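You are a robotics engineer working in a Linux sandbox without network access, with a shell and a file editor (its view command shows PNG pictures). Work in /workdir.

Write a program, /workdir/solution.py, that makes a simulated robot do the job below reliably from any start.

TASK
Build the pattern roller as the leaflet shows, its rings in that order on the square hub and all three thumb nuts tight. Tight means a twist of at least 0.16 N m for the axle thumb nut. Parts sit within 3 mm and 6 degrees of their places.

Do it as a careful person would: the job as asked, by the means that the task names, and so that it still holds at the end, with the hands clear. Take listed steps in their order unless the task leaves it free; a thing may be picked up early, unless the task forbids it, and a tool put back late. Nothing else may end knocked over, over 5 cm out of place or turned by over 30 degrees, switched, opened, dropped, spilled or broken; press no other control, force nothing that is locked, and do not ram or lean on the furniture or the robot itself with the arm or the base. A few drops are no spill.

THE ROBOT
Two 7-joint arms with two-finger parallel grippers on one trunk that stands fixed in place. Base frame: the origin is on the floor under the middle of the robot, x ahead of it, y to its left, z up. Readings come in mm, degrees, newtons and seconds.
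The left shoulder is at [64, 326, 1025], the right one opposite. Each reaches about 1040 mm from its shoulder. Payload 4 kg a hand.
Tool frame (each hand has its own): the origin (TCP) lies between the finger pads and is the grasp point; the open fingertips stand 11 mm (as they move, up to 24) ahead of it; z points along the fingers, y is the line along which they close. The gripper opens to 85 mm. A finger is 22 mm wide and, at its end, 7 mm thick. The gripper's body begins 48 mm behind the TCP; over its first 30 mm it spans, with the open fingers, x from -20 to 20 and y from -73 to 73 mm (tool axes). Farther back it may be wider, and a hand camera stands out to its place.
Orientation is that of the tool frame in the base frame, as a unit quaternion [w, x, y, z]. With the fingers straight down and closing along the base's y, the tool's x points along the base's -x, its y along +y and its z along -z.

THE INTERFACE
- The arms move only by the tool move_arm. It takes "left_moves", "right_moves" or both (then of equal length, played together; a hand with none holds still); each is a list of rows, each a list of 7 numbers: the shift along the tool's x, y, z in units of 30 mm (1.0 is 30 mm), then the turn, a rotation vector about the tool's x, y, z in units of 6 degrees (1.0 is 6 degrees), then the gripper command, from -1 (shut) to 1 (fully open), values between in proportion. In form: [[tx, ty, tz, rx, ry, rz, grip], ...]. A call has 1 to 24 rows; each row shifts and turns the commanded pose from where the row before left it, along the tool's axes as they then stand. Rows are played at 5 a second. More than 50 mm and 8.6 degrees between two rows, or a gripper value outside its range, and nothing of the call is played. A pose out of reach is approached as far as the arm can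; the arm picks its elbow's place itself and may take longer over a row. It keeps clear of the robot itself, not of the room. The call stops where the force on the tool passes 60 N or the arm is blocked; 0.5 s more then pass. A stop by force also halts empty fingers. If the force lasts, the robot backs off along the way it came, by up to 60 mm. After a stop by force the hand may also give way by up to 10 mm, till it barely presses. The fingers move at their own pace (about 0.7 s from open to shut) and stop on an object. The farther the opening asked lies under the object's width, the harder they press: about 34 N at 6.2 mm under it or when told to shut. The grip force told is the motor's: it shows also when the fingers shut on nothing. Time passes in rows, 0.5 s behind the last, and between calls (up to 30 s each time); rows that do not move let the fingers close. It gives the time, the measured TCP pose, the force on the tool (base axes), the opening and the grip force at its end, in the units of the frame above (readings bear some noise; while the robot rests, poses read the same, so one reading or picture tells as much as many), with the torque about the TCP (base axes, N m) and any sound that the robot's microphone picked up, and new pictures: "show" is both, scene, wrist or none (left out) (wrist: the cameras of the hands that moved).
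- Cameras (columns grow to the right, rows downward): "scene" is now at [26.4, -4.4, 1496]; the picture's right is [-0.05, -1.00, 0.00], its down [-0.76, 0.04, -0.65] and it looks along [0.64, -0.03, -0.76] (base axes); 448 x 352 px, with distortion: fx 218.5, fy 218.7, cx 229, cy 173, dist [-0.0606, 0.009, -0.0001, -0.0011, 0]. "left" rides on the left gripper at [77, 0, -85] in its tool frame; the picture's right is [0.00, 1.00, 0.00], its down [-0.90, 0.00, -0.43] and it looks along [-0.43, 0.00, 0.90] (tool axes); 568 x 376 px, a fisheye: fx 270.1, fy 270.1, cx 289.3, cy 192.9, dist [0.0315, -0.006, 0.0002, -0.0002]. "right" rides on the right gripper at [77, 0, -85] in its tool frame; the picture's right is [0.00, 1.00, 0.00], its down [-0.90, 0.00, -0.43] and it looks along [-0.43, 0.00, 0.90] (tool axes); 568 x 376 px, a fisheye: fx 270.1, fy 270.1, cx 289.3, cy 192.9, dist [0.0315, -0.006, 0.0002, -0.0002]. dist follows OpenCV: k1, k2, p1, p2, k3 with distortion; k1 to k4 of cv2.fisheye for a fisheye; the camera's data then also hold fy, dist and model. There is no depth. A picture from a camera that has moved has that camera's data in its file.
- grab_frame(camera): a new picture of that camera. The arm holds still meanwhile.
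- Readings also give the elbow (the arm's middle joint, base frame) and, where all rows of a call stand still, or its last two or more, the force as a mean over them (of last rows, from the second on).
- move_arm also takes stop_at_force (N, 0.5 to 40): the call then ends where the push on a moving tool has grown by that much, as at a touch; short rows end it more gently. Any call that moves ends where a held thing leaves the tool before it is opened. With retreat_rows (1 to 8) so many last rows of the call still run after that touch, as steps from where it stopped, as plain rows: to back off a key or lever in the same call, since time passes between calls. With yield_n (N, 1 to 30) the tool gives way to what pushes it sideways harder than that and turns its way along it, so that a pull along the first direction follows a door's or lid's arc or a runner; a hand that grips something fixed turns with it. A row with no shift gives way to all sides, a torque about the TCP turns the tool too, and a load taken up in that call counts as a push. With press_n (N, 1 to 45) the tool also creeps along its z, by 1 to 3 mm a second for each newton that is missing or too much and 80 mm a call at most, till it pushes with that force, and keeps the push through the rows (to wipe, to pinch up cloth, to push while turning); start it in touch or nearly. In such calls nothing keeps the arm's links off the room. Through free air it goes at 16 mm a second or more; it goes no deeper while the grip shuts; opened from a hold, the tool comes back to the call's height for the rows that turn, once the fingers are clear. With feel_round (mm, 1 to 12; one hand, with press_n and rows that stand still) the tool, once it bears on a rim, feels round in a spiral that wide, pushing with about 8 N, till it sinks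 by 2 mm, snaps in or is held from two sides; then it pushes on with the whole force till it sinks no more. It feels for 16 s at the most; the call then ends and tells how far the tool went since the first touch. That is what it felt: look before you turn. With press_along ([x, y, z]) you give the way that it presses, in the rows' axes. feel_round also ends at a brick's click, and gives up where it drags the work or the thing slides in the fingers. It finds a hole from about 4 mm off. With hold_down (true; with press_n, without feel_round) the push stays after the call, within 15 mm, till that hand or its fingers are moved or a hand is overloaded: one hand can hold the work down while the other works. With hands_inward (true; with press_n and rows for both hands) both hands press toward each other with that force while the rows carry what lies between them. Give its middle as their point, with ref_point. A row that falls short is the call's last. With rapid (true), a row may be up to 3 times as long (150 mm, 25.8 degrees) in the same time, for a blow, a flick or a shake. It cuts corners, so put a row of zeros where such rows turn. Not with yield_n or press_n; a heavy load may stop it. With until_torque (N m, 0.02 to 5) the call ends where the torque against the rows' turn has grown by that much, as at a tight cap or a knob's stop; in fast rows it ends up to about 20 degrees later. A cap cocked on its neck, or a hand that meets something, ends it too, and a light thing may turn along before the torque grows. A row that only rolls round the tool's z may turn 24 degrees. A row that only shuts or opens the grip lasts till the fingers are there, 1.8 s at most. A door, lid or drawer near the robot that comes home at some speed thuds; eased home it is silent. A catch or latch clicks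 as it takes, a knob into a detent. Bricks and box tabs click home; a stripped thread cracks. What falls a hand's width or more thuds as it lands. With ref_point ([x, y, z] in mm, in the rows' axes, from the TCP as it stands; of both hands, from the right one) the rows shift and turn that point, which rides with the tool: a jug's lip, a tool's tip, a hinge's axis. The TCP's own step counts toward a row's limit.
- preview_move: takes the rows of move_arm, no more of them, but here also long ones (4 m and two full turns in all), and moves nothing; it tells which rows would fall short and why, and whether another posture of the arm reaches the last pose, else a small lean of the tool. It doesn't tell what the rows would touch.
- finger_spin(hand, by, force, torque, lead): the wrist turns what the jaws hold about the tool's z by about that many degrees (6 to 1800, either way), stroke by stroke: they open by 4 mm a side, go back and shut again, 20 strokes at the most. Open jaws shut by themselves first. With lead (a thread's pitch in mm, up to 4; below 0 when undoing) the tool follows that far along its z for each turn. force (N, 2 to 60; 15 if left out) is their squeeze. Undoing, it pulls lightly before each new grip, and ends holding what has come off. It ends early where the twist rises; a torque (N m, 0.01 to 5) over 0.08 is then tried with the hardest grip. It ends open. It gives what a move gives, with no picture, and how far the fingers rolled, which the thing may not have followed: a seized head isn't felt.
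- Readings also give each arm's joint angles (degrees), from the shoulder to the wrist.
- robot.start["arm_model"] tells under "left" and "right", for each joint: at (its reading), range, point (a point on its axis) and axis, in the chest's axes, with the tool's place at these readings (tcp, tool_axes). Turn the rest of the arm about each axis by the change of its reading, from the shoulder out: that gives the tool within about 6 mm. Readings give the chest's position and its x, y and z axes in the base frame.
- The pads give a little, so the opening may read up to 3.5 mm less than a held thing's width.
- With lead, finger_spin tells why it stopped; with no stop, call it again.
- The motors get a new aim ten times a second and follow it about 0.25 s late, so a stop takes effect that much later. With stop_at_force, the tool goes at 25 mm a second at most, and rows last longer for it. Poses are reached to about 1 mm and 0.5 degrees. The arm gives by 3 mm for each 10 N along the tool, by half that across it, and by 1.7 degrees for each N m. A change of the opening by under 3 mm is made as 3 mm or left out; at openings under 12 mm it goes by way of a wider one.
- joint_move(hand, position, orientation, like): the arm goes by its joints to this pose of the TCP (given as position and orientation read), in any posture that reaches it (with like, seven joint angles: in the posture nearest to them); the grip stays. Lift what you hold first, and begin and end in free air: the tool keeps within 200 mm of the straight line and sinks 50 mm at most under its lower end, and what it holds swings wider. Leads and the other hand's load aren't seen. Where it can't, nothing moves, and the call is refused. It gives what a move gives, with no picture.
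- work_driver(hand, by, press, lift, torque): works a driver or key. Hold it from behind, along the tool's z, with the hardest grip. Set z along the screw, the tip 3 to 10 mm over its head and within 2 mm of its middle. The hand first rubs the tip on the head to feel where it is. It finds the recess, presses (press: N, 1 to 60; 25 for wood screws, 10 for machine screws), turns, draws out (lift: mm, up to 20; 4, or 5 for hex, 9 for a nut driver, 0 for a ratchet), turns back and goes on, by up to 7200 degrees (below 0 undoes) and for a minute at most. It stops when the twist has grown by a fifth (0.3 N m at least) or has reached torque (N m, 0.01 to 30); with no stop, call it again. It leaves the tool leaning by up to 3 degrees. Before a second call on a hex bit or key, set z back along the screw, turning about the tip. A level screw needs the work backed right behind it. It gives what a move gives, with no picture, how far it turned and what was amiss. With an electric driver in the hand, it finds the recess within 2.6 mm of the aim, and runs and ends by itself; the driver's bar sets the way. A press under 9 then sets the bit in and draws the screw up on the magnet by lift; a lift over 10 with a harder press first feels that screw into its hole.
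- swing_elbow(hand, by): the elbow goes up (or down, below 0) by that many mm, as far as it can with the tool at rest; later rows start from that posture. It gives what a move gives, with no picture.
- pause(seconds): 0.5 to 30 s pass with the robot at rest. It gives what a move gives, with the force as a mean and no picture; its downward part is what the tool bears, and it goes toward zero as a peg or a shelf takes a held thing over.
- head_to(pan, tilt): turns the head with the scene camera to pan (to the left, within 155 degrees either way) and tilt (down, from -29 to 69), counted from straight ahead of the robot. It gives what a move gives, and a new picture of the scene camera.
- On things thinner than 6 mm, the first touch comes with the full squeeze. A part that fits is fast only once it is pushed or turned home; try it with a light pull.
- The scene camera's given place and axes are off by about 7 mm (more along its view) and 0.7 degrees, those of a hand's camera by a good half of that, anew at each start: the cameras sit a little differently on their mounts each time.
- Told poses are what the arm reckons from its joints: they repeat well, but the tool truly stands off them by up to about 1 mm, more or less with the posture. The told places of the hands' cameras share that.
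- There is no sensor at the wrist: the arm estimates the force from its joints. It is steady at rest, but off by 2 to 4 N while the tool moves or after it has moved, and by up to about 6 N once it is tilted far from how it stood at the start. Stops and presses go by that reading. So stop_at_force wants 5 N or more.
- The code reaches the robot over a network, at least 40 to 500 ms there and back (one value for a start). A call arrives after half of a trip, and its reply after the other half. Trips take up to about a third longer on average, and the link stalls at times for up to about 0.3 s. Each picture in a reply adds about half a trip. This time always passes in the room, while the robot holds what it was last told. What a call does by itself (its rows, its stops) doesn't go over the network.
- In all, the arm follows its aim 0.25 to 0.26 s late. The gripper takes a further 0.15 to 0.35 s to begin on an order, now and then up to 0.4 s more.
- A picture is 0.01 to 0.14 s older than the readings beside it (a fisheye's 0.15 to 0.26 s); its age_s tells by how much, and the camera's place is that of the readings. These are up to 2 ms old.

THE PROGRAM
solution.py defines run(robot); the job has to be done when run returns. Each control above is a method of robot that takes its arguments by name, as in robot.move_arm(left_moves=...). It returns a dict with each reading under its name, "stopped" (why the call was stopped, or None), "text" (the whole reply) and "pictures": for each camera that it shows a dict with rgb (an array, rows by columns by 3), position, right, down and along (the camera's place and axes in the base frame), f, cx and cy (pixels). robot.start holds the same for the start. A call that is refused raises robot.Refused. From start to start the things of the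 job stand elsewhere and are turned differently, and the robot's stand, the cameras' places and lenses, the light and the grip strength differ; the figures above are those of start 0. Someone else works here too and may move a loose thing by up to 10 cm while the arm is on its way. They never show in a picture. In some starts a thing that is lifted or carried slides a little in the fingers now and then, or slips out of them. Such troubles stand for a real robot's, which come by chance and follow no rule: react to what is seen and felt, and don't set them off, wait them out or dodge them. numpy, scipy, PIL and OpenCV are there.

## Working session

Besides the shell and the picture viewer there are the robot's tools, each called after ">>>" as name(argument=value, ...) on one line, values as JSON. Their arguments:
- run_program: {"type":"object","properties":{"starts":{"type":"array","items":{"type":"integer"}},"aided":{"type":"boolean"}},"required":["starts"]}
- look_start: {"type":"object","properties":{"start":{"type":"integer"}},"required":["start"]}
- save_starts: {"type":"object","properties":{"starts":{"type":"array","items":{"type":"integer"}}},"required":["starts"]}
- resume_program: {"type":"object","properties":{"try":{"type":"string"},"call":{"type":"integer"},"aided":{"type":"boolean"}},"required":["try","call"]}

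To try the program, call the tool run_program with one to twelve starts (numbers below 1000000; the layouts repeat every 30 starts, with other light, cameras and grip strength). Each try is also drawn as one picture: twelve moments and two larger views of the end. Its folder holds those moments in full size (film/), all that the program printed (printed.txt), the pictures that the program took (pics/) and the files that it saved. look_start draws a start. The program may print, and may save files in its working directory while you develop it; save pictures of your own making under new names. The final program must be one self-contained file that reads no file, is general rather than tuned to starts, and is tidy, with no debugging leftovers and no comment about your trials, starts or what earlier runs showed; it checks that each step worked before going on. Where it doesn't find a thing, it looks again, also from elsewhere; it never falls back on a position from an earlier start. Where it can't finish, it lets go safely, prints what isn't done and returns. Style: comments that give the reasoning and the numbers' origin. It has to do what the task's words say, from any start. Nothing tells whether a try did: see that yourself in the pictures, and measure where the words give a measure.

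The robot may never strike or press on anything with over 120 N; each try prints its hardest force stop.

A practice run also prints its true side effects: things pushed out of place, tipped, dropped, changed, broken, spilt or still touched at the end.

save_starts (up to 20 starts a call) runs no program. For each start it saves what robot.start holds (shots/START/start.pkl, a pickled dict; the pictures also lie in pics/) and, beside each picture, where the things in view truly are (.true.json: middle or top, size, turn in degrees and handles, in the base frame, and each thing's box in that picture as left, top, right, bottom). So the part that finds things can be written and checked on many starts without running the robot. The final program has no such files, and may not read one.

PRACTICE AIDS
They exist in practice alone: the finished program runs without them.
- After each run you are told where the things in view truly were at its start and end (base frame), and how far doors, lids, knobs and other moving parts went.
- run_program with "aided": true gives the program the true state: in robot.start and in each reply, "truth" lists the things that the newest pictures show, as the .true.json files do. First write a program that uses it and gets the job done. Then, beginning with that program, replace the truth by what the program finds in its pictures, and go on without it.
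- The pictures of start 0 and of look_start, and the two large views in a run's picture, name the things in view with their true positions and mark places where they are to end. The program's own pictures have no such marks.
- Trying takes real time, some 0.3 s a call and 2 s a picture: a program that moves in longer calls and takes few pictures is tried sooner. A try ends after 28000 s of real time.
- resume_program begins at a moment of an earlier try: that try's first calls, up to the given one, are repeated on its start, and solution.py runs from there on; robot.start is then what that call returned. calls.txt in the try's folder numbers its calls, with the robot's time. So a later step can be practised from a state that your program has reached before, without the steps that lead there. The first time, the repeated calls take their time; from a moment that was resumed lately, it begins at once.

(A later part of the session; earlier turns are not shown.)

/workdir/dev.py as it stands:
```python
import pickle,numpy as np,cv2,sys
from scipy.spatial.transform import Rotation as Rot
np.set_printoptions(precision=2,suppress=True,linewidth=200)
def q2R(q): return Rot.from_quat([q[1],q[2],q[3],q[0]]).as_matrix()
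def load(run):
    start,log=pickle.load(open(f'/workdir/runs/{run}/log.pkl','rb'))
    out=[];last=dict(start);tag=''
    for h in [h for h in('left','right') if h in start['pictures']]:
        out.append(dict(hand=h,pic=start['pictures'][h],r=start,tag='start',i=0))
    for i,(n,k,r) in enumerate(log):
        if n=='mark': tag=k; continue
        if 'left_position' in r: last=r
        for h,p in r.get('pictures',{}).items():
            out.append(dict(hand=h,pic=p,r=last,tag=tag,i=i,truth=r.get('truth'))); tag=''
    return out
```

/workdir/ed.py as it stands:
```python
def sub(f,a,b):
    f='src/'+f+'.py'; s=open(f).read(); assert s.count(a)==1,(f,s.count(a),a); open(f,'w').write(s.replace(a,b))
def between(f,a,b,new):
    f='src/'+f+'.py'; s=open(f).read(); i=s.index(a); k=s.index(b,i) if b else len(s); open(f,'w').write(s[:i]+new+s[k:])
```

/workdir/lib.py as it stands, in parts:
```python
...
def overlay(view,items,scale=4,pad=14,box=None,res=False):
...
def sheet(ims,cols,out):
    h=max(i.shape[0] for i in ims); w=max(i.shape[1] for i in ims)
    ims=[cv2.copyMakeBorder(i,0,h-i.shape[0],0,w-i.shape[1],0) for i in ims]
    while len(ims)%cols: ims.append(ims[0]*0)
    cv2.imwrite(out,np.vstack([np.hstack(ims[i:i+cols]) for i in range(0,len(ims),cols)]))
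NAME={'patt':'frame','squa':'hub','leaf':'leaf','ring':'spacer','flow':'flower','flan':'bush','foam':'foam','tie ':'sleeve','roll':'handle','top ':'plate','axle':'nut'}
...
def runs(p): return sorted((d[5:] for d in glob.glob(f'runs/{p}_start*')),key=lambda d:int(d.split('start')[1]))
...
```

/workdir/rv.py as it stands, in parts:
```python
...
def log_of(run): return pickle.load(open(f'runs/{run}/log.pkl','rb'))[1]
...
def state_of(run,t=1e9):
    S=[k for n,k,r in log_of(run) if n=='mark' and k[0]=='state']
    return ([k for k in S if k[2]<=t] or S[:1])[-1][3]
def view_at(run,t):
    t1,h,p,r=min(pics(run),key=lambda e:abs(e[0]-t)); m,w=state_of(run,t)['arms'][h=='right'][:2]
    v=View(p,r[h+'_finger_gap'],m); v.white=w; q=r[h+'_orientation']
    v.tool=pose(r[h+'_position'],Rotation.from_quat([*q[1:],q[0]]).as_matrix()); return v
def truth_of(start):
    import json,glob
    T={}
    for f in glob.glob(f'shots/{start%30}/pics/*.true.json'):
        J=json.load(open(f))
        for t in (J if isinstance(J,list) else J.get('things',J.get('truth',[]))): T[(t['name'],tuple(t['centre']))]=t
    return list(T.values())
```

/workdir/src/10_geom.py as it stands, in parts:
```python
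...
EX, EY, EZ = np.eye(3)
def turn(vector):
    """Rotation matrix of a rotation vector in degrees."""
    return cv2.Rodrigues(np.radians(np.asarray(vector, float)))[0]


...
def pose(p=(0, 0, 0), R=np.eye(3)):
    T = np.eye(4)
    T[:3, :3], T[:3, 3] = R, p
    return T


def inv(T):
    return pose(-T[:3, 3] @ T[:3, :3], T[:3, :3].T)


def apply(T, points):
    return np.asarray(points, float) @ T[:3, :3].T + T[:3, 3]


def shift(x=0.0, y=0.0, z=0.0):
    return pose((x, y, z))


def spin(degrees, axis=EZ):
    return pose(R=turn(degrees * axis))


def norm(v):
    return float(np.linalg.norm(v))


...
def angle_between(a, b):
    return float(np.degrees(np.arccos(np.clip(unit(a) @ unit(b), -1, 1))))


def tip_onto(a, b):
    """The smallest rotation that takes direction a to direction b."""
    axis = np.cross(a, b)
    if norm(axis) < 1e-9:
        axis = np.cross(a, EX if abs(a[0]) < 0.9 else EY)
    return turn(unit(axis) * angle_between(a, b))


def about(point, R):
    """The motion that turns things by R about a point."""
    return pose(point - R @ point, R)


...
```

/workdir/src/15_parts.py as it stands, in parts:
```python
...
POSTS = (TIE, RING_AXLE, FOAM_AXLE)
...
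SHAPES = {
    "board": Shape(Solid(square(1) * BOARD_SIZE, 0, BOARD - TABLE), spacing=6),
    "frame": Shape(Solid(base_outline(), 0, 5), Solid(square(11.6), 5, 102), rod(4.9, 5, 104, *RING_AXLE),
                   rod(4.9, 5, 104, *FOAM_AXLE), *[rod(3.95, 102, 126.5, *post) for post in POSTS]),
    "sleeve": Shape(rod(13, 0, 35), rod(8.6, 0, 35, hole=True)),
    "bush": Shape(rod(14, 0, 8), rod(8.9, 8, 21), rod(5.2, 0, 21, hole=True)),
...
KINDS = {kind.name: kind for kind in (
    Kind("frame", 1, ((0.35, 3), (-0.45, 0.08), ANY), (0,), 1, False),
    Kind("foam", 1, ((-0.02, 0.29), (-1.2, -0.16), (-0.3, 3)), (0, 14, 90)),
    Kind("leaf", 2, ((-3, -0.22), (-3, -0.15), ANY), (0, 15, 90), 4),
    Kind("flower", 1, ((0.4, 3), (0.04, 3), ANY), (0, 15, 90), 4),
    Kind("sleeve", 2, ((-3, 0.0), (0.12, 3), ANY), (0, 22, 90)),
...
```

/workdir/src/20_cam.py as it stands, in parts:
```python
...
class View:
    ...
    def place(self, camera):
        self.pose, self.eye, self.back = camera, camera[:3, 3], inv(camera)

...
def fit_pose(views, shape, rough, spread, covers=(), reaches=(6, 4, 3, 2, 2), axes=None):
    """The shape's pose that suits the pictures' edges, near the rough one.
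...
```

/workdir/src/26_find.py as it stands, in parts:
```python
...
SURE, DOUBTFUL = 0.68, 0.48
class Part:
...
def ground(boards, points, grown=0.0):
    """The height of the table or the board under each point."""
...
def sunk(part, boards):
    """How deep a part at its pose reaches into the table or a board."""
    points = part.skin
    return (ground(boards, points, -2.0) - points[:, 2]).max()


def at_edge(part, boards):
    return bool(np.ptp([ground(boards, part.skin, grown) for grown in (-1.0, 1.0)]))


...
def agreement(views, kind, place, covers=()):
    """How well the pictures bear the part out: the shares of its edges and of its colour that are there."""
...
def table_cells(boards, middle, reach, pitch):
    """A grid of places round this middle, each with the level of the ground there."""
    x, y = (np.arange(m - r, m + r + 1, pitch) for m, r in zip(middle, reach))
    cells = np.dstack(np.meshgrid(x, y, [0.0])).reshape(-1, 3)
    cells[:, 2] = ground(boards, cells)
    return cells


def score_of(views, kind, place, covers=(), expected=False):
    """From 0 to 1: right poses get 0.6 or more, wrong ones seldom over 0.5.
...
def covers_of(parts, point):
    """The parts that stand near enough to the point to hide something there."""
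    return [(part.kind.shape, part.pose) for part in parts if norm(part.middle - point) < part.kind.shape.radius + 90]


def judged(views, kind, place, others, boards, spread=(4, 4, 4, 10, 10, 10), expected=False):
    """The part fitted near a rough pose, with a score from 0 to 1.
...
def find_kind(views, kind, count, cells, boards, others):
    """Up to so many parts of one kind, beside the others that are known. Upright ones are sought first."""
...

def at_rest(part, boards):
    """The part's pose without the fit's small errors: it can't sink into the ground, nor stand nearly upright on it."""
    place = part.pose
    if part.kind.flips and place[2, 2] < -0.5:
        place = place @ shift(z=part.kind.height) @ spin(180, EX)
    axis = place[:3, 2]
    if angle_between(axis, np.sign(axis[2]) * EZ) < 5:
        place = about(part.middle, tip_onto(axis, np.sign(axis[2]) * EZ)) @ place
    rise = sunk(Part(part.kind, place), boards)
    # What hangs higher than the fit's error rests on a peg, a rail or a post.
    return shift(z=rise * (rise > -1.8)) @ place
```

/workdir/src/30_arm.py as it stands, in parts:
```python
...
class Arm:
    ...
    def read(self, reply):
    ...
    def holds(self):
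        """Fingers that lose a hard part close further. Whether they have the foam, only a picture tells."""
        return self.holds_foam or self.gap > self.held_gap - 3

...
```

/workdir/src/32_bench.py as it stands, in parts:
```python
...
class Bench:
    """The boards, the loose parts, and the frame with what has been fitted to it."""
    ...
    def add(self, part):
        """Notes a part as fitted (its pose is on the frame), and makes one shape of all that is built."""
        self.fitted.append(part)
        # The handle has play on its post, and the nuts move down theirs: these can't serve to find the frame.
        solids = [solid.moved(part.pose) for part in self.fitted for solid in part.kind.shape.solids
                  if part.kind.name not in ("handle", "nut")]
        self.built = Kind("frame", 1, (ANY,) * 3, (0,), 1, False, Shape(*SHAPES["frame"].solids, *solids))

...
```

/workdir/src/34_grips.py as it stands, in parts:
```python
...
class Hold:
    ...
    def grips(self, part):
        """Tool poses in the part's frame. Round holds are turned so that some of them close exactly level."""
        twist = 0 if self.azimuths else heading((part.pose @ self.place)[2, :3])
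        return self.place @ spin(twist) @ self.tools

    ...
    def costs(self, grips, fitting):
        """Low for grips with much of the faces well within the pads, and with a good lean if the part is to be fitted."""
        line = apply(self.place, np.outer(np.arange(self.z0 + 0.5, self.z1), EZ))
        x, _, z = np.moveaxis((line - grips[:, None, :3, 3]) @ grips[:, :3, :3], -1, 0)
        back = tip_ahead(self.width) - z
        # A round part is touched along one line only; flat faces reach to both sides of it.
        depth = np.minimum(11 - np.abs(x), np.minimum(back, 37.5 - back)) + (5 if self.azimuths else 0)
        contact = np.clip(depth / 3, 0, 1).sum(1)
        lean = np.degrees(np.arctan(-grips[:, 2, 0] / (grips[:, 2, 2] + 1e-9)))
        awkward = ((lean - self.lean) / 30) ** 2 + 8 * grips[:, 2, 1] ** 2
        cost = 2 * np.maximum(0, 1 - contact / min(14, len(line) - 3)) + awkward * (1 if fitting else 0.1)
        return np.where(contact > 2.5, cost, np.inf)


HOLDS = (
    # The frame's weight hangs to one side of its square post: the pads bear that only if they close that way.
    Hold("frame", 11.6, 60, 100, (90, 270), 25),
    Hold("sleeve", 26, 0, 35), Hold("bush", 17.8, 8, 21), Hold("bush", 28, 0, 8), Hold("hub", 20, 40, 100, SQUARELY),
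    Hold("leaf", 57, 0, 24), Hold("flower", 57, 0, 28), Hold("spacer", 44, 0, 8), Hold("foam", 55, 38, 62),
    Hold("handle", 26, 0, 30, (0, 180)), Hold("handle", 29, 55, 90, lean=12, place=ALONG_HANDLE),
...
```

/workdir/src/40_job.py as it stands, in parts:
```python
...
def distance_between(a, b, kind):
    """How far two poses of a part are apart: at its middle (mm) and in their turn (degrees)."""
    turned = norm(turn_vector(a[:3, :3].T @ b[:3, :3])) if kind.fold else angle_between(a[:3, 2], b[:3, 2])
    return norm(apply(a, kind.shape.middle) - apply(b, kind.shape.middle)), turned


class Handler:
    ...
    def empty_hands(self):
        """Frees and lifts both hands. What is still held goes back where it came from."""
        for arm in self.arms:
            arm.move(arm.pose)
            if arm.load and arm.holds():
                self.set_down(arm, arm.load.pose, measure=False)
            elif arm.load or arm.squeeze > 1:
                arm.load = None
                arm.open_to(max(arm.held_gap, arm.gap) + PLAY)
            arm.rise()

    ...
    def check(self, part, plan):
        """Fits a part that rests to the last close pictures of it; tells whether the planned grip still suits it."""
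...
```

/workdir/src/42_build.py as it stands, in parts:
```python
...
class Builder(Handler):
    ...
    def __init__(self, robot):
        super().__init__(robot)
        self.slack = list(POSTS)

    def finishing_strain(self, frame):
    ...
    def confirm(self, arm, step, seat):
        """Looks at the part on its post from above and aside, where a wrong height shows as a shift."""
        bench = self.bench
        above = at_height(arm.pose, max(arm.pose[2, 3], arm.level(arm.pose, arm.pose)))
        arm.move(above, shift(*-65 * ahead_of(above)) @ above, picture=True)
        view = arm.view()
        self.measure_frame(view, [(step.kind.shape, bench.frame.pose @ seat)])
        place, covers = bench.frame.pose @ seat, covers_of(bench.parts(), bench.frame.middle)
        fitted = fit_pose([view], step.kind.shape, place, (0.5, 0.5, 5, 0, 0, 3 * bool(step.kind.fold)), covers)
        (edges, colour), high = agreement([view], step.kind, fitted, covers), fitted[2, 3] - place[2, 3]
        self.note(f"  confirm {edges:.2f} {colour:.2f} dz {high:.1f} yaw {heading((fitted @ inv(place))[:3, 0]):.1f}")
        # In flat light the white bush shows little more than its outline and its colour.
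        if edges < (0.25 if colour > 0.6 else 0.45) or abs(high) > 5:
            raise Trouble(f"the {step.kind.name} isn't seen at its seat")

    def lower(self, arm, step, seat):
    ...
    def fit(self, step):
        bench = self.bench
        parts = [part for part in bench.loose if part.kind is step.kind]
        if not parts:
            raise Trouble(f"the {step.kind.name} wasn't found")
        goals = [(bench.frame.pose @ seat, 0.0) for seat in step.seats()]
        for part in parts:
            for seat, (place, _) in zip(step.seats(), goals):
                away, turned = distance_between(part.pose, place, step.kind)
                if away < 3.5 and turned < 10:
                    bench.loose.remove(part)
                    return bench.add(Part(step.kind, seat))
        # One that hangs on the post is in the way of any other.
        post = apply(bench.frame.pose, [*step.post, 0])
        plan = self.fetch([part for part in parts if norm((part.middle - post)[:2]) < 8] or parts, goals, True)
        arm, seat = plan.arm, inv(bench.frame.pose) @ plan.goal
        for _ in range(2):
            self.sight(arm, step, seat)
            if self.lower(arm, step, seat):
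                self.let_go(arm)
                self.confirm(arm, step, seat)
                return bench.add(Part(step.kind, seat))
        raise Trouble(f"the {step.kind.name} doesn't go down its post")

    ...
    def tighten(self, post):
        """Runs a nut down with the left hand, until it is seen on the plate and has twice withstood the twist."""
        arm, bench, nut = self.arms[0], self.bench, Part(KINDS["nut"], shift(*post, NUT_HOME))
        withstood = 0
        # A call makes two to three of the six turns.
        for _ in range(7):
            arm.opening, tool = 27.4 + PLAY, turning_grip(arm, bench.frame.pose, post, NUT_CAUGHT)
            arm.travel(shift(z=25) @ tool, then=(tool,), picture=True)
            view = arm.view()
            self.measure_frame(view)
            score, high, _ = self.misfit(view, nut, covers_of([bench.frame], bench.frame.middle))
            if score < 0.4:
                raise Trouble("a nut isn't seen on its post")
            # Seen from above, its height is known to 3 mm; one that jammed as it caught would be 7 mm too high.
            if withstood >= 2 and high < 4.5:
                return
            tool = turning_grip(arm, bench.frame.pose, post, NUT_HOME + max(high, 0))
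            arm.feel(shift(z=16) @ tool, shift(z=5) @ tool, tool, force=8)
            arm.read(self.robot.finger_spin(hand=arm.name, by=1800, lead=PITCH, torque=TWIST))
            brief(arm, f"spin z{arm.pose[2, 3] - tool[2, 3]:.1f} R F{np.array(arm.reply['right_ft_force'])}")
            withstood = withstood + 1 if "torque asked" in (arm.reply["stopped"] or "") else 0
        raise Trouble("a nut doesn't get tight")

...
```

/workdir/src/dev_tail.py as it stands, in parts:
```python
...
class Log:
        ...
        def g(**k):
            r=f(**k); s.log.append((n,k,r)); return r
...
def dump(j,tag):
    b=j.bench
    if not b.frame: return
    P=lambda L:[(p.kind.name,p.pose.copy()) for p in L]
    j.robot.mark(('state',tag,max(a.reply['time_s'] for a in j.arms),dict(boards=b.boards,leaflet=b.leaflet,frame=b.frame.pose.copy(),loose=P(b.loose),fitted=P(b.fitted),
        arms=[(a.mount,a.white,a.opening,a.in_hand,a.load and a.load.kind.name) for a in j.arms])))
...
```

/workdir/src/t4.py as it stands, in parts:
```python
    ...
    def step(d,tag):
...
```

View /workdir/v/s.png

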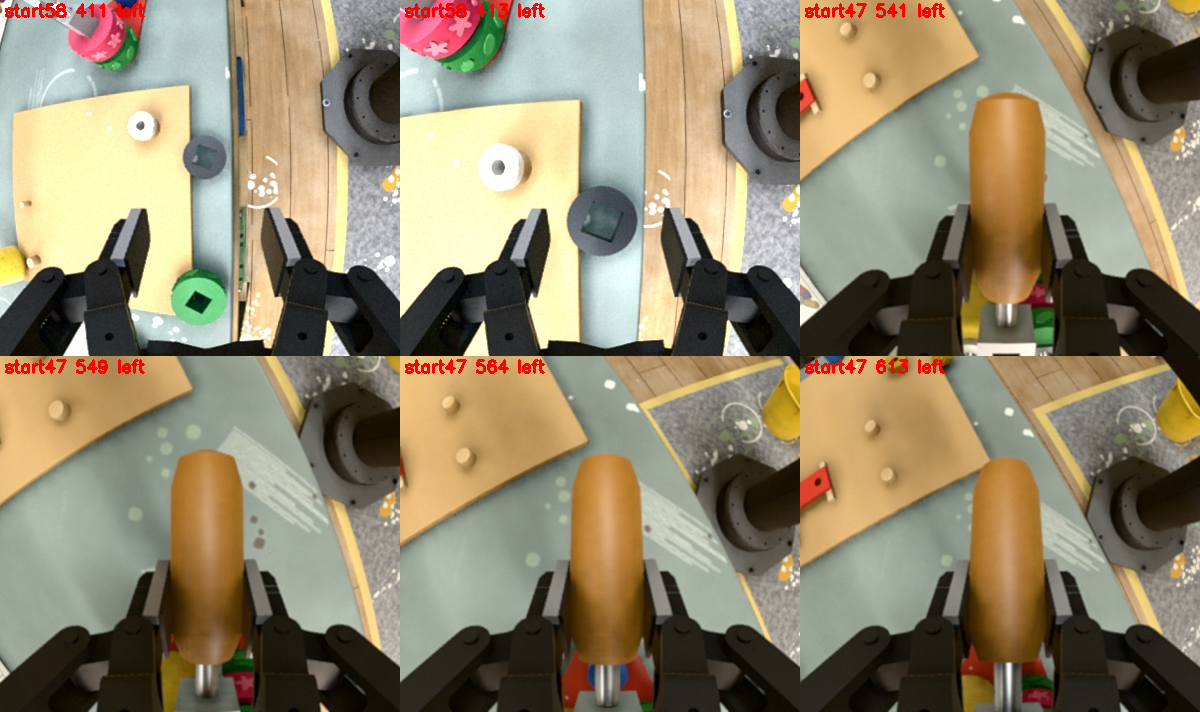

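```bash
cd /workdir && python3 - <<'EOF'
import glob,re
for f in sorted(glob.glob('runs/02[567]_*/notes.txt')):
    L=open(f).read().split('\n')
    for i,l in enumerate(L):
        if 'plan handle' in l or ('plan spacer' in l and 'tilt 0 ' not in l):
            k=i+1
            while k<len(L) and not any(w in L[k] for w in ('plan','STEP','TROUB')): k+=1
            B=L[i+1:k]; g=[re.search(r'gap ([\d.]+)',m)[1] for m in B if ' grip ' in m]
            if 'handle' in l and not (g and float(g[0])>27.5 and any('lower' in m for m in B)): continue
            print(f[5:-10],l.split()[2],l[l.index('cost'):],g,[m[m.index('s0'):].replace('moved ','') for m in B if 'look' in m] if 'spacer' in l else '',[re.search(r'hand (.*)',m)[1] for m in B if ' hand s' in m][:1],sum('lower' in m for m in B),'T' if k<len(L) and 'TROUB' in L[k] else '')
EOF
```

```text
025_start13 spacer cost 3.1 at [530. 289. 751.] tilt 19 pick az-64/l45s-17 put az-22/l35 ['43.7'] ['s0.93 1.2 2.6', 's0.83 1.3 5.3'] ['s0.84 [-0.8 -0.  -2.2] [-0.   0.2  0.2]'] 1 
025_start16 spacer cost 2.4 at [577.  87. 751.] tilt 18 pick az-61/l19s-9 put az-11/l35 [] ['s0.80 1.1 17.9'] [] 0 
025_start16 spacer cost 2.3 at [577.  87. 750.] tilt 13 pick az-15/l21s-12 put az-54/l24 ['43.9'] ['s0.84 0.5 1.8', 's0.76 0.9 1.5'] ['s0.75 [-0.6 -0.1 -1.9] [-0.1 -3.2  0.4]'] 1 
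025_start20 handle cost 1.7 at [ 717. -353.  763.] tilt 0 pick az-107/l-0 put az60/l0 ['28.8']  ['s0.67 [ 0.6 -0.5  0.2] [-0.   0.1 -0. ]'] 1 
025_start27 spacer cost 2.3 at [669. 233. 752.] tilt 22 pick az-45/l8s-15 put az-20/l24 ['43.2'] ['s0.91 1.5 5.4', 's0.65 0.6 1.2'] ['s0.77 [-0.5  0.2 -1.2] [ 0.1 -1.1  0.5]'] 1 
025_start4 spacer cost 2.3 at [538. 144. 750.] tilt 16 pick az-47/l12s-11 put az17/l24 ['44.1'] ['s0.82 1.3 0.8', 's0.67 0.5 1.2'] ['s0.74 [-0.9  0.6 -3.3] [ 0.2 -3.9  0.4]'] 1 
026_start32 spacer cost 2.6 at [587. 258. 750.] tilt 16 pick az-47/l35s-11 put az-68/l24 [] ['s0.69 1.1 17.2'] [] 0 
026_start32 spacer cost 2.4 at [586. 258. 750.] tilt 11 pick az6/l35 put az-20/l24 ['43.7'] ['s0.74 1.8 0.5', 's0.75 1.8 0.7'] ['s0.66 [ 1.   0.6 -1.5] [0.2 2.5 1.3]'] 1 
026_start33 spacer cost 2.6 at [679.  77. 750.] tilt 18 pick az-60/l20s-9 put az8/l35 ['43.6'] ['s0.80 2.0 7.8', 's0.78 1.0 2.7'] ['s0.87 [-0.3 -0.1 -1.1] [0.  0.3 1.8]'] 1 
026_start34 spacer cost 2.5 at [538. 144. 750.] tilt 17 pick az26/l44s-14 put az-4/l35 ['43.9'] ['s0.78 1.0 2.7', 's0.78 0.7 5.1'] ['s0.71 [-0.4  1.1 -1. ] [ 0.2 -0.4 -0.8]'] 1 
026_start36 handle cost 0.7 at [520. -22. 755.] tilt 0 pick az106/l15 put az61/l15 ['28.8']  ['s0.64 [ 0.7 -0.4 -0.8] [-0.1  1.  -0.2]'] 1 
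026_start38 spacer cost 2.9 at [511. 241. 750.] tilt 16 pick az-76/l28s-16 put az-21/l24 ['43.3'] ['s0.81 1.3 5.2', 's0.77 1.2 3.3'] ['s0.57 [ 0.4  1.2 -2. ] [ 0.3 -0.4  1.2]'] 1 
026_start57 spacer cost 2.4 at [669. 233. 752.] tilt 22 pick az-46/l8s-15 put az-21/l24 ['43.0'] ['s0.89 2.5 5.3', 's0.69 1.0 2.3'] ['s0.68 [-0.5 -0.2 -0.6] [-0.  -3.4  0.4]'] 2 
027_start47 handle cost 1.2 at [ 580. -105.  755.] tilt 0 pick az-45/l15 put az-120/l15 ['28.8']  ['s0.51 [ 1.   0.8 -0. ] [ 0.   0.8 -0.3]'] 40 T
027_start52 spacer cost 2.1 at [655. 146. 750.] tilt 17 pick az-29/l26s-15 put az-30/l35 ['44.0'] ['s0.80 0.8 6.0', 's0.79 0.4 0.8'] ['s0.84 [-0.3  0.7 -0.9] [ 0.1 -0.1  0.1]'] 1 
027_start52 handle cost 3.1 at [ 806. -386.  762.] tilt 9 pick az68/l11s15 put az61/l15s23 ['29.6']  ['s0.61 [ 0.1 -1.  -0. ] [ 0.2 -0.1  0.3]'] 1 
027_start53 handle cost 0.3 at [ 575. -203.  763.] tilt 0 pick az18/l15 put az60/l15 ['28.8']  ['s0.67 [-0.4 -0.3 -0.7] [ 0.   1.  -0.1]'] 1 
027_start58 spacer cost 3.0 at [507. 212. 749.] tilt 12 pick az-91/l24s-12 put az-10/l24 ['0.0'] ['s0.84 1.6 3.9', 's0.64 1.6 9.4'] [] 0 T
027_start65 spacer cost 2.5 at [816. 268. 749.] tilt 13 pick az-13/l22 put az-32/l35 [] ['s0.76 1.2 14.2'] [] 0 
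027_start65 spacer cost 2.9 at [816. 267. 748.] tilt 12 pick az-14/l24 put az-33/l35 ['43.5'] ['s0.74 0.4 0.6', 's0.69 0.4 1.1'] ['s0.85 [ 0.3  0.9 -0.9] [ 0.2 -0.3 -0.2]'] 1 
027_start65 spacer cost 2.8 at [670. 124. 750.] tilt 16 pick az-88/l19 put az-36/l35 ['44.0'] ['s0.83 1.6 3.2', 's0.81 0.3 5.4'] ['s0.82 [ 0.3  1.  -1.8] [ 0.2 -0.6  0.1]'] 1 
```

```bash
cd /workdir && cat e11.py; python3 - <<'EOF'
from rv import *
for s in range(30):
    print(s,[(t['centre'],t.get('tilt')) for t in truth_of(s) if 'spacer' in t['name'] and t.get('tilt')])
EOF
```

```text
from rv import *
import time
np.set_printoptions(precision=1,suppress=True,linewidth=200)
class H(Handler):
    def __init__(s): s.bench=Bench()
    def note(s,*w): s.last=w[0]
class Pl:
    def tool(s,*a): return shift(z=2000)
    class hold: width=27
kind=KINDS['nut']
for r,looks,m in [('025_start24',(705,708),(520,-323,751)),('025_start24',(669,671),(535,-199,751)),('025_start1',(769,771),(514,-100,751)),('025_start25',(953,956),(706,-162,747)),('025_start1',(1038,1040),(743,8,747)),('025_start25',(772,775),(510,-486,749)),('025_start1',(644,646),(619,-265,755))]:
    V=[view_at(r,x) for x in looks]; S=state_of(r,looks[0]); o=[]
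    for R in (turn(180*EX),turn(95*EY),turn(32*EX),np.eye(3)):
        j=H(); b=j.bench; b.boards=S['boards']; b.leaflet=S['leaflet']; b.frame=Part(KINDS['frame'],S['frame'])
        mm=np.array(m,float)+[2,-2,0]; p=Part(kind,about(mm,R)@shift(*(mm-kind.shape.middle))); p.pose=at_rest(p,b.boards); b.loose=[p]; pl=Pl(); t0=time.time(); s=''
        try:
            for v in V:
                class A: view=staticmethod(lambda:v)
                pl.arm=A; j.check(p,pl); s+=f' {j.last[12:16]} t{angle_between(p.pose[:3,2],EZ):.0f}'
        except Trouble: s+=' TROUBLE'
        o.append(s+f' {time.time()-t0:.0f}s')
    print(r,looks,*o,sep=' |')
0 []
1 []
2 [([587.0, 258.0, 750.0], 16)]
3 [([679.0, 77.0, 750.0], 16)]
4 [([538.0, 145.0, 750.0], 17)]
5 [([816.0, 268.0, 749.0], 13), ([670.0, 125.0, 749.0], 15)]
6 []
7 []
8 [([512.0, 242.0, 749.0], 15)]
9 []
10 []
11 []
12 []
13 [([530.0, 289.0, 751.0], 19)]
14 []
15 []
16 [([576.0, 87.0, 750.0], 16)]
17 []
18 []
19 []
20 []
21 []
22 [([657.0, 146.0, 750.0], 17)]
23 []
24 []
25 []
26 []
27 [([669.0, 233.0, 751.0], 21)]
28 [([506.0, 213.0, 749.0], 12)]
29 []
```

```bash
cd /workdir && cat > e14.py <<'EOF'
from rv import *
import functools, rv
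np.set_printoptions(precision=1,suppress=True,linewidth=200)
def propped(kind, place, boards, span=18):
    middle = apply(place, kind.shape.middle); tries=[]
    board = min(boards, key=lambda board: norm(board[:3, 3] - middle))
    for edge in board[:3, :2].T:
        axis = place[:3, 2]
        across = tip_onto(axis, axis - (axis @ edge) * edge)
        tries += [about(middle, turn(a * edge) @ across) @ place for a in range(-span, span+1)]
    def sk(p):
        pts=apply(p,kind.shape.skin); return (ground(boards,pts,G)-pts[:,2]).max()
    lifts=[sk(p) for p in tries]
    return shift(z=min(lifts)) @ tries[np.argmin(lifts)]
seen=set(); D=[]
for r in runs('027')+runs('026')+runs('025')+runs('021'):
    s=int(r.split('start')[1])%30
    if s in seen: continue
    seen.add(s); S=[k[3] for n,k,_ in log_of(r) if n=='mark' and k[0]=='state'][0]
    for t in truth_of(s):
        k=NAME.get(t['name'][:4]); c=np.array(t['centre'],float)
        L=[p for n,p in S['loose'] if n==k and norm(apply(p,SHAPES[n].middle)-c)<8]
        if L and k not in('handle','plate') and at_edge(Part(KINDS[k],L[0]),S['boards']): D.append((s,k,c,t.get('tilt',0),L[0],S['boards']))
pickle.dump(D,open('/tmp/lean.pkl','wb'))
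for s,k,c,tilt,p,B in sorted(D,key=lambda d:d[1]):
    o=''
    for G in (0,1.5):
        q=propped(KINDS[k],p,B); o+=f' | t{angle_between(q[:3,2],EZ):.0f} z{apply(q,SHAPES[k].middle)[2]:.1f} d{angle_between(q[:3,2],p[:3,2]):.0f}'
    if tilt or ' t0 ' not in o: print(s,k,'true',tilt,c[2],f'fit t{angle_between(p[:3,2],EZ):.0f} z{apply(p,SHAPES[k].middle)[2]:.1f}',o)
print(len(D),len(seen))
EOF
python3 e14.py
```

```text
11 bush true 25 755.0 fit t24 z755.3  | t20 z754.8 d4 | t25 z755.5 d1
15 bush true 0 758.0 fit t0 z758.5  | t9 z758.0 d9 | t1 z758.5 d1
1 bush true 35 756.0 fit t35 z756.6  | t28 z755.9 d7 | t31 z756.7 d4
14 bush true 20 754.0 fit t20 z754.5  | t0 z750.6 d20 | t20 z754.7 d0
24 bush true 22 755.0 fit t21 z754.7  | t23 z755.0 d2 | t26 z755.4 d5
27 bush true 21 755.0 fit t19 z755.2  | t20 z755.2 d3 | t24 z755.3 d6
10 bush true 19 754.0 fit t20 z754.6  | t18 z754.3 d2 | t21 z754.7 d1
12 bush true 18 754.0 fit t17 z754.0  | t0 z750.5 d17 | t19 z754.4 d2
20 bush true 29 756.0 fit t28 z755.7  | t25 z755.8 d3 | t29 z756.2 d1
11 flower true 15 761.0 fit t15 z761.1  | t14 z761.1 d1 | t15 z761.3 d0
15 flower true 16 761.0 fit t16 z761.1  | t15 z761.0 d1 | t13 z761.2 d3
21 flower true 15 761.0 fit t15 z761.0  | t15 z761.0 d0 | t15 z761.4 d0
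23 flower true 15 761.0 fit t15 z760.8  | t15 z760.8 d0 | t15 z761.0 d0
4 flower true 13 760.0 fit t13 z760.0  | t15 z760.8 d6 | t15 z760.8 d6
8 flower true 12 760.0 fit t12 z759.7  | t12 z759.7 d0 | t13 z760.1 d1
14 flower true 16 761.0 fit t16 z761.1  | t15 z761.0 d1 | t16 z761.3 d0
26 flower true 15 761.0 fit t15 z761.0  | t14 z760.9 d1 | t14 z761.3 d1
10 flower true 16 761.0 fit t16 z761.3  | t15 z761.1 d1 | t16 z761.3 d0
16 flower true 13 760.0 fit t14 z760.3  | t13 z760.1 d1 | t14 z760.3 d0
18 foam true 12 787.0 fit t11 z786.3  | t13 z786.4 d2 | t14 z786.6 d3
23 foam true 11 786.0 fit t10 z785.6  | t8 z784.8 d17 | t10 z785.4 d19
28 foam true 16 788.0 fit t15 z787.0  | t18 z787.4 d3 | t16 z787.8 d1
29 foam true 12 787.0 fit t12 z786.4  | t13 z786.4 d1 | t14 z786.7 d2
3 foam true 14 787.0 fit t13 z787.5  | t14 z787.8 d10 | t12 z788.2 d10
8 foam true 15 787.0 fit t15 z786.8  | t14 z787.2 d1 | t18 z787.3 d3
24 foam true 13 787.0 fit t13 z786.9  | t16 z787.6 d10 | t14 z788.1 d9
25 foam true 12 787.0 fit t11 z788.1  | t15 z786.9 d5 | t17 z787.2 d7
26 foam true 13 787.0 fit t13 z786.6  | t16 z787.0 d6 | t16 z787.0 d6
7 foam true 15 787.0 fit t14 z787.4  | t19 z787.4 d6 | t19 z787.4 d6
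10 foam true 12 787.0 fit t11 z786.7  | t13 z786.6 d2 | t14 z786.6 d3
12 foam true 14 787.0 fit t14 z786.5  | t14 z786.9 d0 | t17 z787.1 d3
0 foam true 12 787.0 fit t11 z786.5  | t12 z786.3 d1 | t14 z786.6 d3
19 leaf true 15 759.0 fit t15 z758.8  | t15 z759.2 d0 | t11 z759.5 d4
21 leaf true 12 758.0 fit t12 z757.8  | t12 z757.8 d0 | t12 z757.9 d0
28 leaf true 13 758.0 fit t14 z758.5  | t13 z758.3 d1 | t13 z758.5 d1
29 leaf true 13 758.0 fit t13 z758.1  | t13 z758.1 d1 | t14 z758.5 d1
14 leaf true 16 759.0 fit t16 z759.3  | t15 z759.3 d1 | t13 z759.6 d3
12 leaf true 16 759.0 fit t16 z759.4  | t15 z759.0 d1 | t8 z759.5 d8
13 leaf true 12 757.0 fit t12 z757.7  | t12 z757.7 d0 | t12 z757.9 d0
9 nut true 12 749.0 fit t12 z748.6  | t11 z748.5 d1 | t9 z749.0 d3
11 nut true 44 752.0 fit t44 z751.2  | t44 z751.1 d1 | t44 z751.1 d1
17 nut true 41 751.0 fit t44 z751.2  | t44 z751.2 d0 | t48 z751.7 d4
18 nut true 46 752.0 fit t46 z751.6  | t48 z751.8 d2 | t43 z752.2 d3
19 nut true 34 751.0 fit t35 z750.7  | t29 z750.6 d6 | t44 z751.3 d9
29 nut true 42 751.0 fit t42 z751.0  | t41 z751.2 d1 | t42 z751.5 d0
29 nut true 27 750.0 fit t27 z750.3  | t11 z748.5 d17 | t11 z748.5 d17
2 nut true 47 752.0 fit t49 z751.8  | t50 z752.0 d1 | t40 z752.9 d9
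8 nut true 33 751.0 fit t34 z750.8  | t38 z750.9 d6 | t47 z751.5 d14
24 nut true 29 750.0 fit t30 z750.6  | t28 z750.5 d3 | t34 z750.9 d5
25 nut true 12 749.0 fit t11 z748.5  | t10 z748.4 d1 | t9 z748.8 d2
25 nut true 11 749.0 fit t14 z749.0  | t0 z747.0 d14 | t9 z748.4 d5
13 nut true 13 749.0 fit t13 z752.5  | t28 z750.3 d15 | t31 z751.6 d18
23 sleeve true 0 765.0 fit t0 z765.5  | t5 z765.4 d5 | t1 z765.5 d1
20 sleeve true 0 765.0 fit t0 z765.5  | t9 z765.2 d9 | t5 z765.4 d5
22 spacer true 17 750.0 fit t17 z750.4  | t16 z750.1 d2 | t17 z750.4 d1
28 spacer true 12 749.0 fit t13 z748.7  | t13 z748.7 d0 | t13 z748.8 d0
5 spacer true 13 749.0 fit t13 z749.0  | t12 z748.7 d1 | t13 z749.0 d0
5 spacer true 15 749.0 fit t16 z749.7  | t15 z749.4 d1 | t15 z749.7 d1
2 spacer true 16 750.0 fit t16 z749.9  | t15 z749.6 d1 | t16 z750.1 d0
3 spacer true 16 750.0 fit t17 z750.4  | t15 z749.7 d2 | t16 z750.2 d1
4 spacer true 17 750.0 fit t17 z750.2  | t17 z750.1 d1 | t18 z750.4 d2
8 spacer true 15 749.0 fit t16 z749.9  | t15 z749.6 d1 | t15 z749.9 d1
27 spacer true 21 751.0 fit t22 z751.9  | t20 z751.3 d2 | t12 z751.9 d10
13 spacer true 19 751.0 fit t19 z751.1  | t16 z751.0 d3 | t19 z751.2 d1
16 spacer true 16 750.0 fit t18 z750.6  | t15 z749.9 d3 | t16 z750.1 d2
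155 30
```

```bash
cd /workdir && cat > e15.py <<'EOF'
# replay the close looks of first picks; compare with truth
from rv import *
import functools, rv, re
from multiprocessing import Pool
np.set_printoptions(precision=1,suppress=True,linewidth=200)
rv.log_of=functools.lru_cache(1)(rv.log_of); rv.pics=functools.lru_cache(1)(rv.pics)
class H(Handler):
    def __init__(s): s.bench=Bench()
    def note(s,*w): s.last=w[0]
class Pl:
    def tool(s,*a): return shift(z=2000)
    class hold: width=27
def one(r):
    L=open(f'runs/{r}/notes.txt').read().split('\n'); T=truth_of(int(r.split('start')[1])); out=[]; done=set()
    for i,l in enumerate(L[:-3]):
        if ' plan ' not in l: continue
        k=l.split()[2]; m=np.array(re.search(r'at \[([^\]]*)\]',l)[1].split(),float); t0=float(l.split()[0])
        ts=[]; j=i+1
        while ' look ' in L[j] or (' plan ' in L[j] and L[j].split()[2]==k and 'down' not in L[j-1]):
            if ' look ' in L[j]: ts.append(float(L[j].split()[0]))
            j+=1
        if ' grip ' not in L[j] or ' look ' in L[i-1] or k in('frame','handle','plate'): continue
        tr=[t for t in T if NAME.get(t['name'][:4])==k and norm(np.array(t['centre'])-m)<7]
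        if not tr: continue
        S=state_of(r,t0+.6); h=H(); b=h.bench; b.boards=S['boards']; b.leaflet=S['leaflet']; b.frame=Part(KINDS['frame'],S['frame'])
        b.loose=[Part(KINDS[n],p) for n,p in S['loose']]; p=min(b.loose,key=lambda p:norm(p.middle-m)); p0=p.pose; pl=Pl()
        if norm(p.middle-m)>3: continue
        try:
            for t in ts:
                v=view_at(r,t)
                class A: view=staticmethod(lambda:v)
                pl.arm=A; h.check(p,pl)
        except Trouble: out.append((r,k,'TROUBLE')); continue
        tilt=tr[0].get('tilt',0); a=angle_between(p.pose[:3,2],EZ); e=min(abs(a-tilt),abs(180-a-tilt))
        out.append((r,k,tilt,e,distance_between(p.pose,p0,p.kind)[1],*(p.middle-tr[0]['centre']),float(h.last.split()[2][1:]),ts[-1]))
    return out
if __name__=='__main__':
    with Pool(2) as P: R=sum(P.map(one,sum([runs(a) for a in sys.argv[2:]],[]),1),[])
    pickle.dump(R,open(f'/tmp/e15_{sys.argv[1]}.pkl','wb'))
    for x in R:
        if len(x)==3 or x[3]>3.5 or x[4]>5 or abs(x[7])>1.6 or np.hypot(x[5],x[6])>3: print(*x[:3],np.array(x[3:]))
    for name,sel in(('level',lambda x:x[2] in(0,180)),('lean',lambda x:x[2] not in(0,180))):
        A=np.array([x[3:9] for x in R if len(x)>3 and sel(x)]); print(name,len(A),'rms',np.round(np.sqrt((A**2).mean(0)),2).tolist())
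EOF
time python3 e15.py old 026 027
```

```text
026_start32 spacer 16 [  4.7   7.2  -0.6  -0.2   0.1   0.8 379. ]
026_start32 bush 180 [  0.    0.   -1.5  -0.5   2.5   0.8 487. ]
026_start33 spacer 16 [  4.2   6.   -0.8   0.7   0.1   0.8 433. ]
026_start33 leaf 0 [  0.    6.   -0.8  -0.3   0.    0.8 462. ]
026_start33 bush 180 [  0.    0.   -1.    0.1   2.2   0.8 544. ]
026_start33 nut 0 [  0.    0.   -0.4  -0.5   2.1   0.9 740. ]
026_start34 spacer 17 [  4.7   4.6  -0.1  -1.4   0.2   0.8 332. ]
026_start34 bush 180 [  0.    0.    0.2  -1.2   4.3   0.7 428. ]
026_start36 bush 180 [  0.    0.    0.3  -0.2   2.    0.8 438. ]
026_start38 spacer 15 [  2.9   5.2  -0.9  -0.3   0.8   0.8 372. ]
026_start44 bush 180 [  0.    0.   -0.4  -0.7   1.7   0.9 411. ]
026_start55 bush 180 [  0.    0.   -1.8  -0.2   1.7   0.8 502. ]
026_start55 nut 11 [ 11.   15.6  -1.   -0.9   0.1   0.8 707. ]
027_start39 bush 180 [  0.    0.    0.4  -0.6   1.8   0.8 711. ]
027_start39 nut 12 [  1.    7.   -0.2   0.   -0.2   0.9 926. ]
027_start45 bush 180 [  0.    0.    0.   -1.    2.    0.9 432. ]
027_start47 bush 180 [  0.    0.   -0.2   0.1   1.8   0.9 472. ]
027_start48 nut 46 [  1.3   1.7   0.8   1.7   1.6   0.8 704. ]
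027_start49 hub 96 [  0.3   0.9  -2.2  -1.9   1.8   0.7 287. ]
027_start49 bush 180 [  0.    0.   -1.7  -1.8   2.5   0.9 537. ]
027_start49 nut 34 [  4.1   7.    0.7   1.5  -0.5   0.8 751. ]
027_start52 spacer 17 [  4.7   5.7  -1.6  -0.3   0.2   0.8 337. ]
027_start52 bush 180 [  0.    0.   -1.5  -0.6   1.7   0.9 446. ]
027_start53 bush 180 [  0.    0.    0.3  -0.    2.4   0.9 503. ]
027_start58 bush 0 [  0.    0.   -0.2  -0.8   3.4   0.6 260. ]
027_start58 spacer 12 [ 12.   13.1   1.2   0.5   3.    0.6 413. ]
027_start58 bush 180 [  0.    0.    0.6  -0.2   5.5   0.7 634. ]
027_start59 bush 180 [  0.    0.   -2.1  -1.    2.1   0.9 516. ]
027_start65 hub 93 [  0.7   0.8  -1.4  -0.2   1.9   0.9 225. ]
level 237 rms [0.0, 0.55, 0.92, 0.89, 0.77, 0.84]
lean 60 rms [2.65, 3.7, 0.99, 0.86, 0.76, 0.82]
real	0m19.003s
user	0m35.800s
sys	0m0.895s
```

```bash
cd /workdir && cat > /tmp/p3.py <<'EOF'
from ed import *
between('40_job','''        now = judged(views, part.kind, before, others''','''        self.note(f"  look''','''        now = judged(views, part.kind, before, others, bench.boards, (4, 4, 1.5, 6, 6, 6), expected=True)
        if now.score < SURE and part is not bench.frame:
            # From afar it may have been taken to lie in another way.
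            cells = table_cells(bench.boards, part.middle, (10, 10), 2.0)
            now = max([now, *find_kind(views, part.kind, 1, cells, bench.boards, others)],
                      key=lambda found: found.score + 0.06 * (found is now))
        # Pictures from one side leave tilt and height in doubt, so these are kept unless they suit clearly worse.
        covers = covers_of(others, part.middle)
        same = fit_pose(views, part.kind.shape, before, (4, 4, 0, 0, 0, 6 * bool(part.kind.fold)), covers,
                        (9, 6, 4, 3, 2, 2))
        now = max(now, Part(part.kind, same, score_of(views, part.kind, same, covers, True) + 0.1), key=by_score)
        now.score = min(score_of(seen, part.kind, now.pose, covers, True) for seen in (views, views[-1:]))
''')
EOF
python3 - < /tmp/p3.py; time python3 e15.py new 026 027
```

```text
026_start31 bush 180 [  0.    0.    0.3  -2.2   1.8   0.9 470. ]
026_start32 spacer 16 [  0.1   5.   -0.6  -0.2  -0.1   0.7 379. ]
026_start33 leaf 0 [  0.    6.   -0.9  -0.3   0.    0.8 462. ]
026_start33 bush 180 [  0.    0.   -1.    0.1   2.3   0.8 544. ]
026_start34 bush 180 [  0.    0.    0.2  -1.2   4.3   0.7 428. ]
026_start55 leaf 0 [  0.    0.7  -3.    0.1   0.    0.9 433. ]
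026_start55 nut 11 [  4.6   0.   -1.1   0.9   0.1   0.9 707. ]
027_start47 bush 180 [  0.    0.   -0.2   0.1   1.8   0.9 472. ]
027_start58 bush 180 [  0.    0.    0.5  -0.2   5.5   0.7 634. ]
level 237 rms [0.0, 0.55, 0.94, 0.89, 0.64, 0.83]
lean 60 rms [0.97, 1.08, 1.0, 0.8, 0.63, 0.8]
real	0m21.684s
user	0m40.328s
sys	0m0.643s
```

```bash
cd /workdir && rm -f v/s.png; python3 - <<'EOF'
from rv import *
np.set_printoptions(precision=2,suppress=True,linewidth=200)
ims=[]; kind=KINDS['bush']
for r,ts in (('026_start34',(426,428)),('027_start58',(631,634)),('026_start33',(541,544))):
    S=state_of(r,ts[0]); p=[q for n,q in S['loose'] if n=='bush'][0]; V=[view_at(r,t) for t in ts]
    print(r,apply(p,kind.shape.middle),p[2,2])
    for dz in (-2,0,2,4,6):
        q=fit_pose(V,kind.shape,shift(z=dz)@p,(4,4,0,0,0,0),(),(9,6,4,3,2,2)); print('  ',dz,apply(q,kind.shape.middle),[np.array(agreement([v],kind,q)) for v in V])
        if dz==0: ims+=[overlay(v,[(kind.shape,v.back@q,())],300) for v in V]
sheet(ims,4,'v/s.png')
EOF
```

```text
026_start34 [554.4  195.14 760.52] -0.9999999999996568
   -2 [552.85 195.13 758.52] [array([0.56, 0.99]), array([0.75, 0.88])]
   0 [553.21 195.   760.52] [array([0.61, 0.99]), array([0.82, 0.9 ])]
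   2 [553.91 194.87 762.52] [array([0.65, 0.99]), array([0.87, 0.89])]
   4 [554.19 194.81 764.52] [array([0.63, 0.99]), array([0.85, 0.9 ])]
   6 [554.13 194.9  766.52] [array([0.64, 0.99]), array([0.67, 0.92])]
027_start58 [567.42 180.12 758.5 ] -0.9999999999979998
   -2 [566.57 180.32 756.5 ] [array([0.53, 0.93]), array([0.52, 0.85])]
   0 [566.84 180.54 758.5 ] [array([0.56, 0.97]), array([0.59, 0.86])]
   2 [567.03 180.56 760.5 ] [array([0.6 , 0.98]), array([0.64, 0.87])]
   4 [567.36 180.21 762.5 ] [array([0.66, 0.99]), array([0.75, 0.86])]
   6 [567.5 179.9 764.5] [array([0.68, 0.99]), array([0.82, 0.88])]
026_start33 [567.64 130.27 758.5 ] -0.9999999999979998
   -2 [566.27 130.36 756.5 ] [array([0.68, 0.88]), array([0.6 , 0.94])]
   0 [566.19 130.25 758.5 ] [array([0.74, 0.9 ]), array([0.71, 0.97])]
   2 [566.05 130.16 760.5 ] [array([0.78, 0.9 ]), array([0.82, 0.99])]
   4 [566.01 130.08 762.5 ] [array([0.82, 0.91]), array([0.86, 0.99])]
   6 [565.9  130.18 764.5 ] [array([0.84, 0.92]), array([0.75, 0.99])]
```

View /workdir/v/s.png

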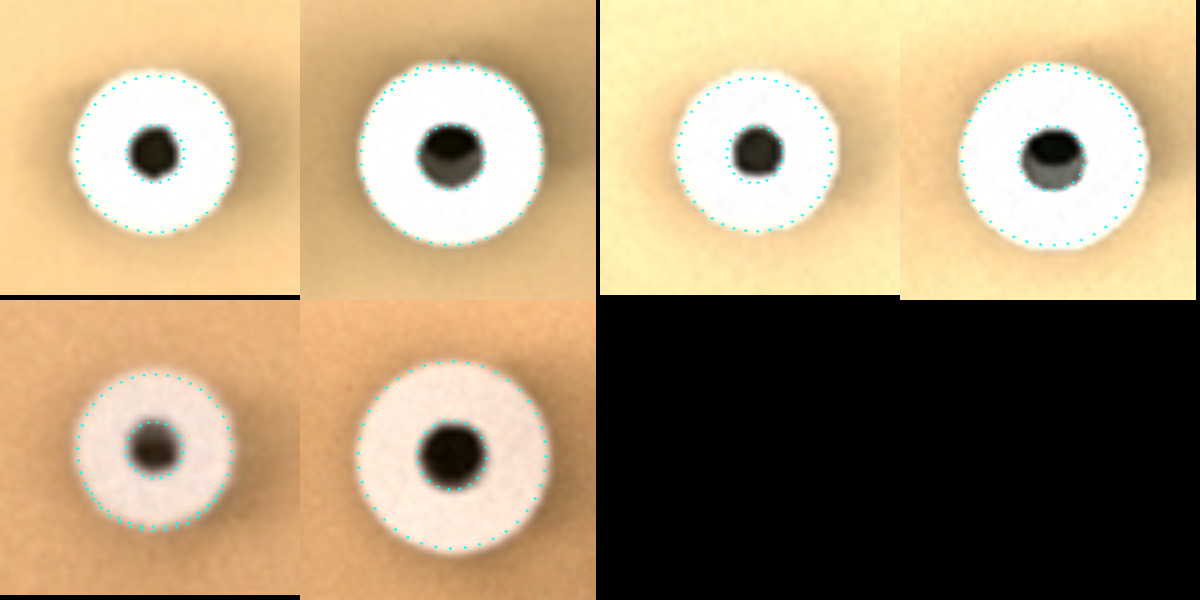

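```bash
cd /workdir && cat > /tmp/p4.py <<'EOF'
from ed import *
between('26_find','def at_rest','','''def at_rest(part, boards):
    """The part's pose without the fit's errors: it can't sink into the ground, nor stand nearly upright or hover."""
    place, hover = part.pose, 1.8
    if part.kind.flips and place[2, 2] < -0.5:
        place = place @ shift(z=part.kind.height) @ spin(180, EX)
    axis = place[:3, 2]
    if angle_between(axis, np.sign(axis[2]) * EZ) < 5:
        place = about(part.middle, tip_onto(axis, np.sign(axis[2]) * EZ)) @ place
        # Glare makes a white part look larger, and so up to 6 mm nearer. Only the plate lies on rails that low.
        hover = hover if part.kind.name == "plate" else 7.0
    rise = sunk(Part(part.kind, place), boards)
    # What hangs higher than the fit's error rests on a peg, a rail or a post.
    return shift(z=rise * (rise > -hover)) @ place
''')
sub('42_build','''        # In flat light the white bush shows little more than its outline and its colour.
        if edges < (0.25 if colour > 0.6 else 0.45) or abs(high) > 5:
''','''        # In flat light the white bush shows little more than its outline and its colour.
        # A part can't sit too low: such a fit has taken its lower rim for the upper one.
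        if edges < (0.25 if colour > 0.6 else 0.45) or high > 5:
''')
sub('42_build','''                away, turned = distance_between(part.pose, place, step.kind)
                if away < 3.5 and turned < 10:
''','''                off = part.middle - apply(place, step.kind.shape.middle)
                if norm(off[:2]) < 3.5 and -9 < off[2] < 3.5 and distance_between(part.pose, place, step.kind)[1] < 10:
''')
sub('42_build','''        for part in parts:
            for seat''','''        # After a trouble, one may be found at its seat already.
        for part in parts:
            for seat''')
sub('34_grips','''        awkward = ((lean - self.lean) / 30) ** 2 + 8 * grips[:, 2, 1] ** 2
''','''        # Held by its grip with its bore toward the hand's back, the handle leaves bore and frame out of the picture.
        blind = np.sum(grips[:, :2, 3] * grips[:, :2, 0], 1) > 40
        awkward = ((lean - self.lean) / 30) ** 2 + 8 * grips[:, 2, 1] ** 2 + 20 * blind
''')
sub('40_job','''            if arm.load and arm.holds():
                self.set_down''','''            if arm.load and arm.holds():
                self.bench.failed_grips.append(arm.load.pose @ inv(arm.in_hand))
                self.set_down''')
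sub('42_build','''        self.slack = list(POSTS)
''','''        # Each nut needs three calls of finger_spin to run down, and one more to show that it is tight.
        self.slack, self.spins_left = list(POSTS), 22
''')
sub('42_build','''        withstood = 0
        # A call makes two to three of the six turns.
        for _ in range(7):
''','''        withstood = 0
        while self.spins_left:
''')
sub('42_build','''            arm.read(self.robot.finger_spin(''','''            self.spins_left -= 1
            arm.read(self.robot.finger_spin(''')
EOF
python3 - < /tmp/p4.py; python3 e15.py new 026 027; python3 - <<'EOF'
from lib import *
h=[h for h in HOLDS if h.name=='handle'][1]; p=Part(KINDS['handle'],shift(600,0,740)); g=h.grips(p)
up=g[(g[:,2,2]<-.9)&(np.abs(g[:,2,1])<.05)]
for G,c in list(zip(up,h.costs(up,True)))[::4]: print(np.round(G[:3,3]),np.round(G[:3,0],2),round(c,1))
for h in HOLDS:
    g=h.grips(Part(KINDS[h.name],np.eye(4))); print(h.name,(np.sum(g[:, :2, 3] * g[:, :2, 0], 1) > 40).mean().round(2),end='; ')
EOF
```

```text
026_start32 spacer 16 [  0.1   5.   -0.6  -0.2  -0.1   0.7 379. ]
026_start33 leaf 0 [  0.    6.   -0.9  -0.3   0.    0.8 462. ]
026_start55 leaf 0 [  0.    0.7  -3.    0.1   0.    0.9 433. ]
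026_start55 nut 11 [  4.6   0.   -1.1   0.9   0.1   0.9 707. ]
level 237 rms [0.0, 0.55, 0.94, 0.89, 0.52, 0.83]
lean 60 rms [0.97, 1.08, 1.0, 0.8, 0.63, 0.8]
[70.  0. 28.] [-0.97  0.    0.26] 0.0
[82.  0. 28.] [-0.97  0.    0.26] 0.0
[71.  0. 28.] [ 0.95 -0.   -0.31] 21.0
[83.  0. 28.] [ 0.95 -0.   -0.31] 21.0
[66.  0. 28.] [ 1. -0.  0.] 20.2
[78.  0. 28.] [ 1. -0.  0.] 20.2
frame 0.0; sleeve 0.0; bush 0.0; bush 0.0; hub 0.0; leaf 0.0; flower 0.0; spacer 0.0; foam 0.0; handle 0.0; handle 0.44; plate 0.0; nut 0.0; 
```

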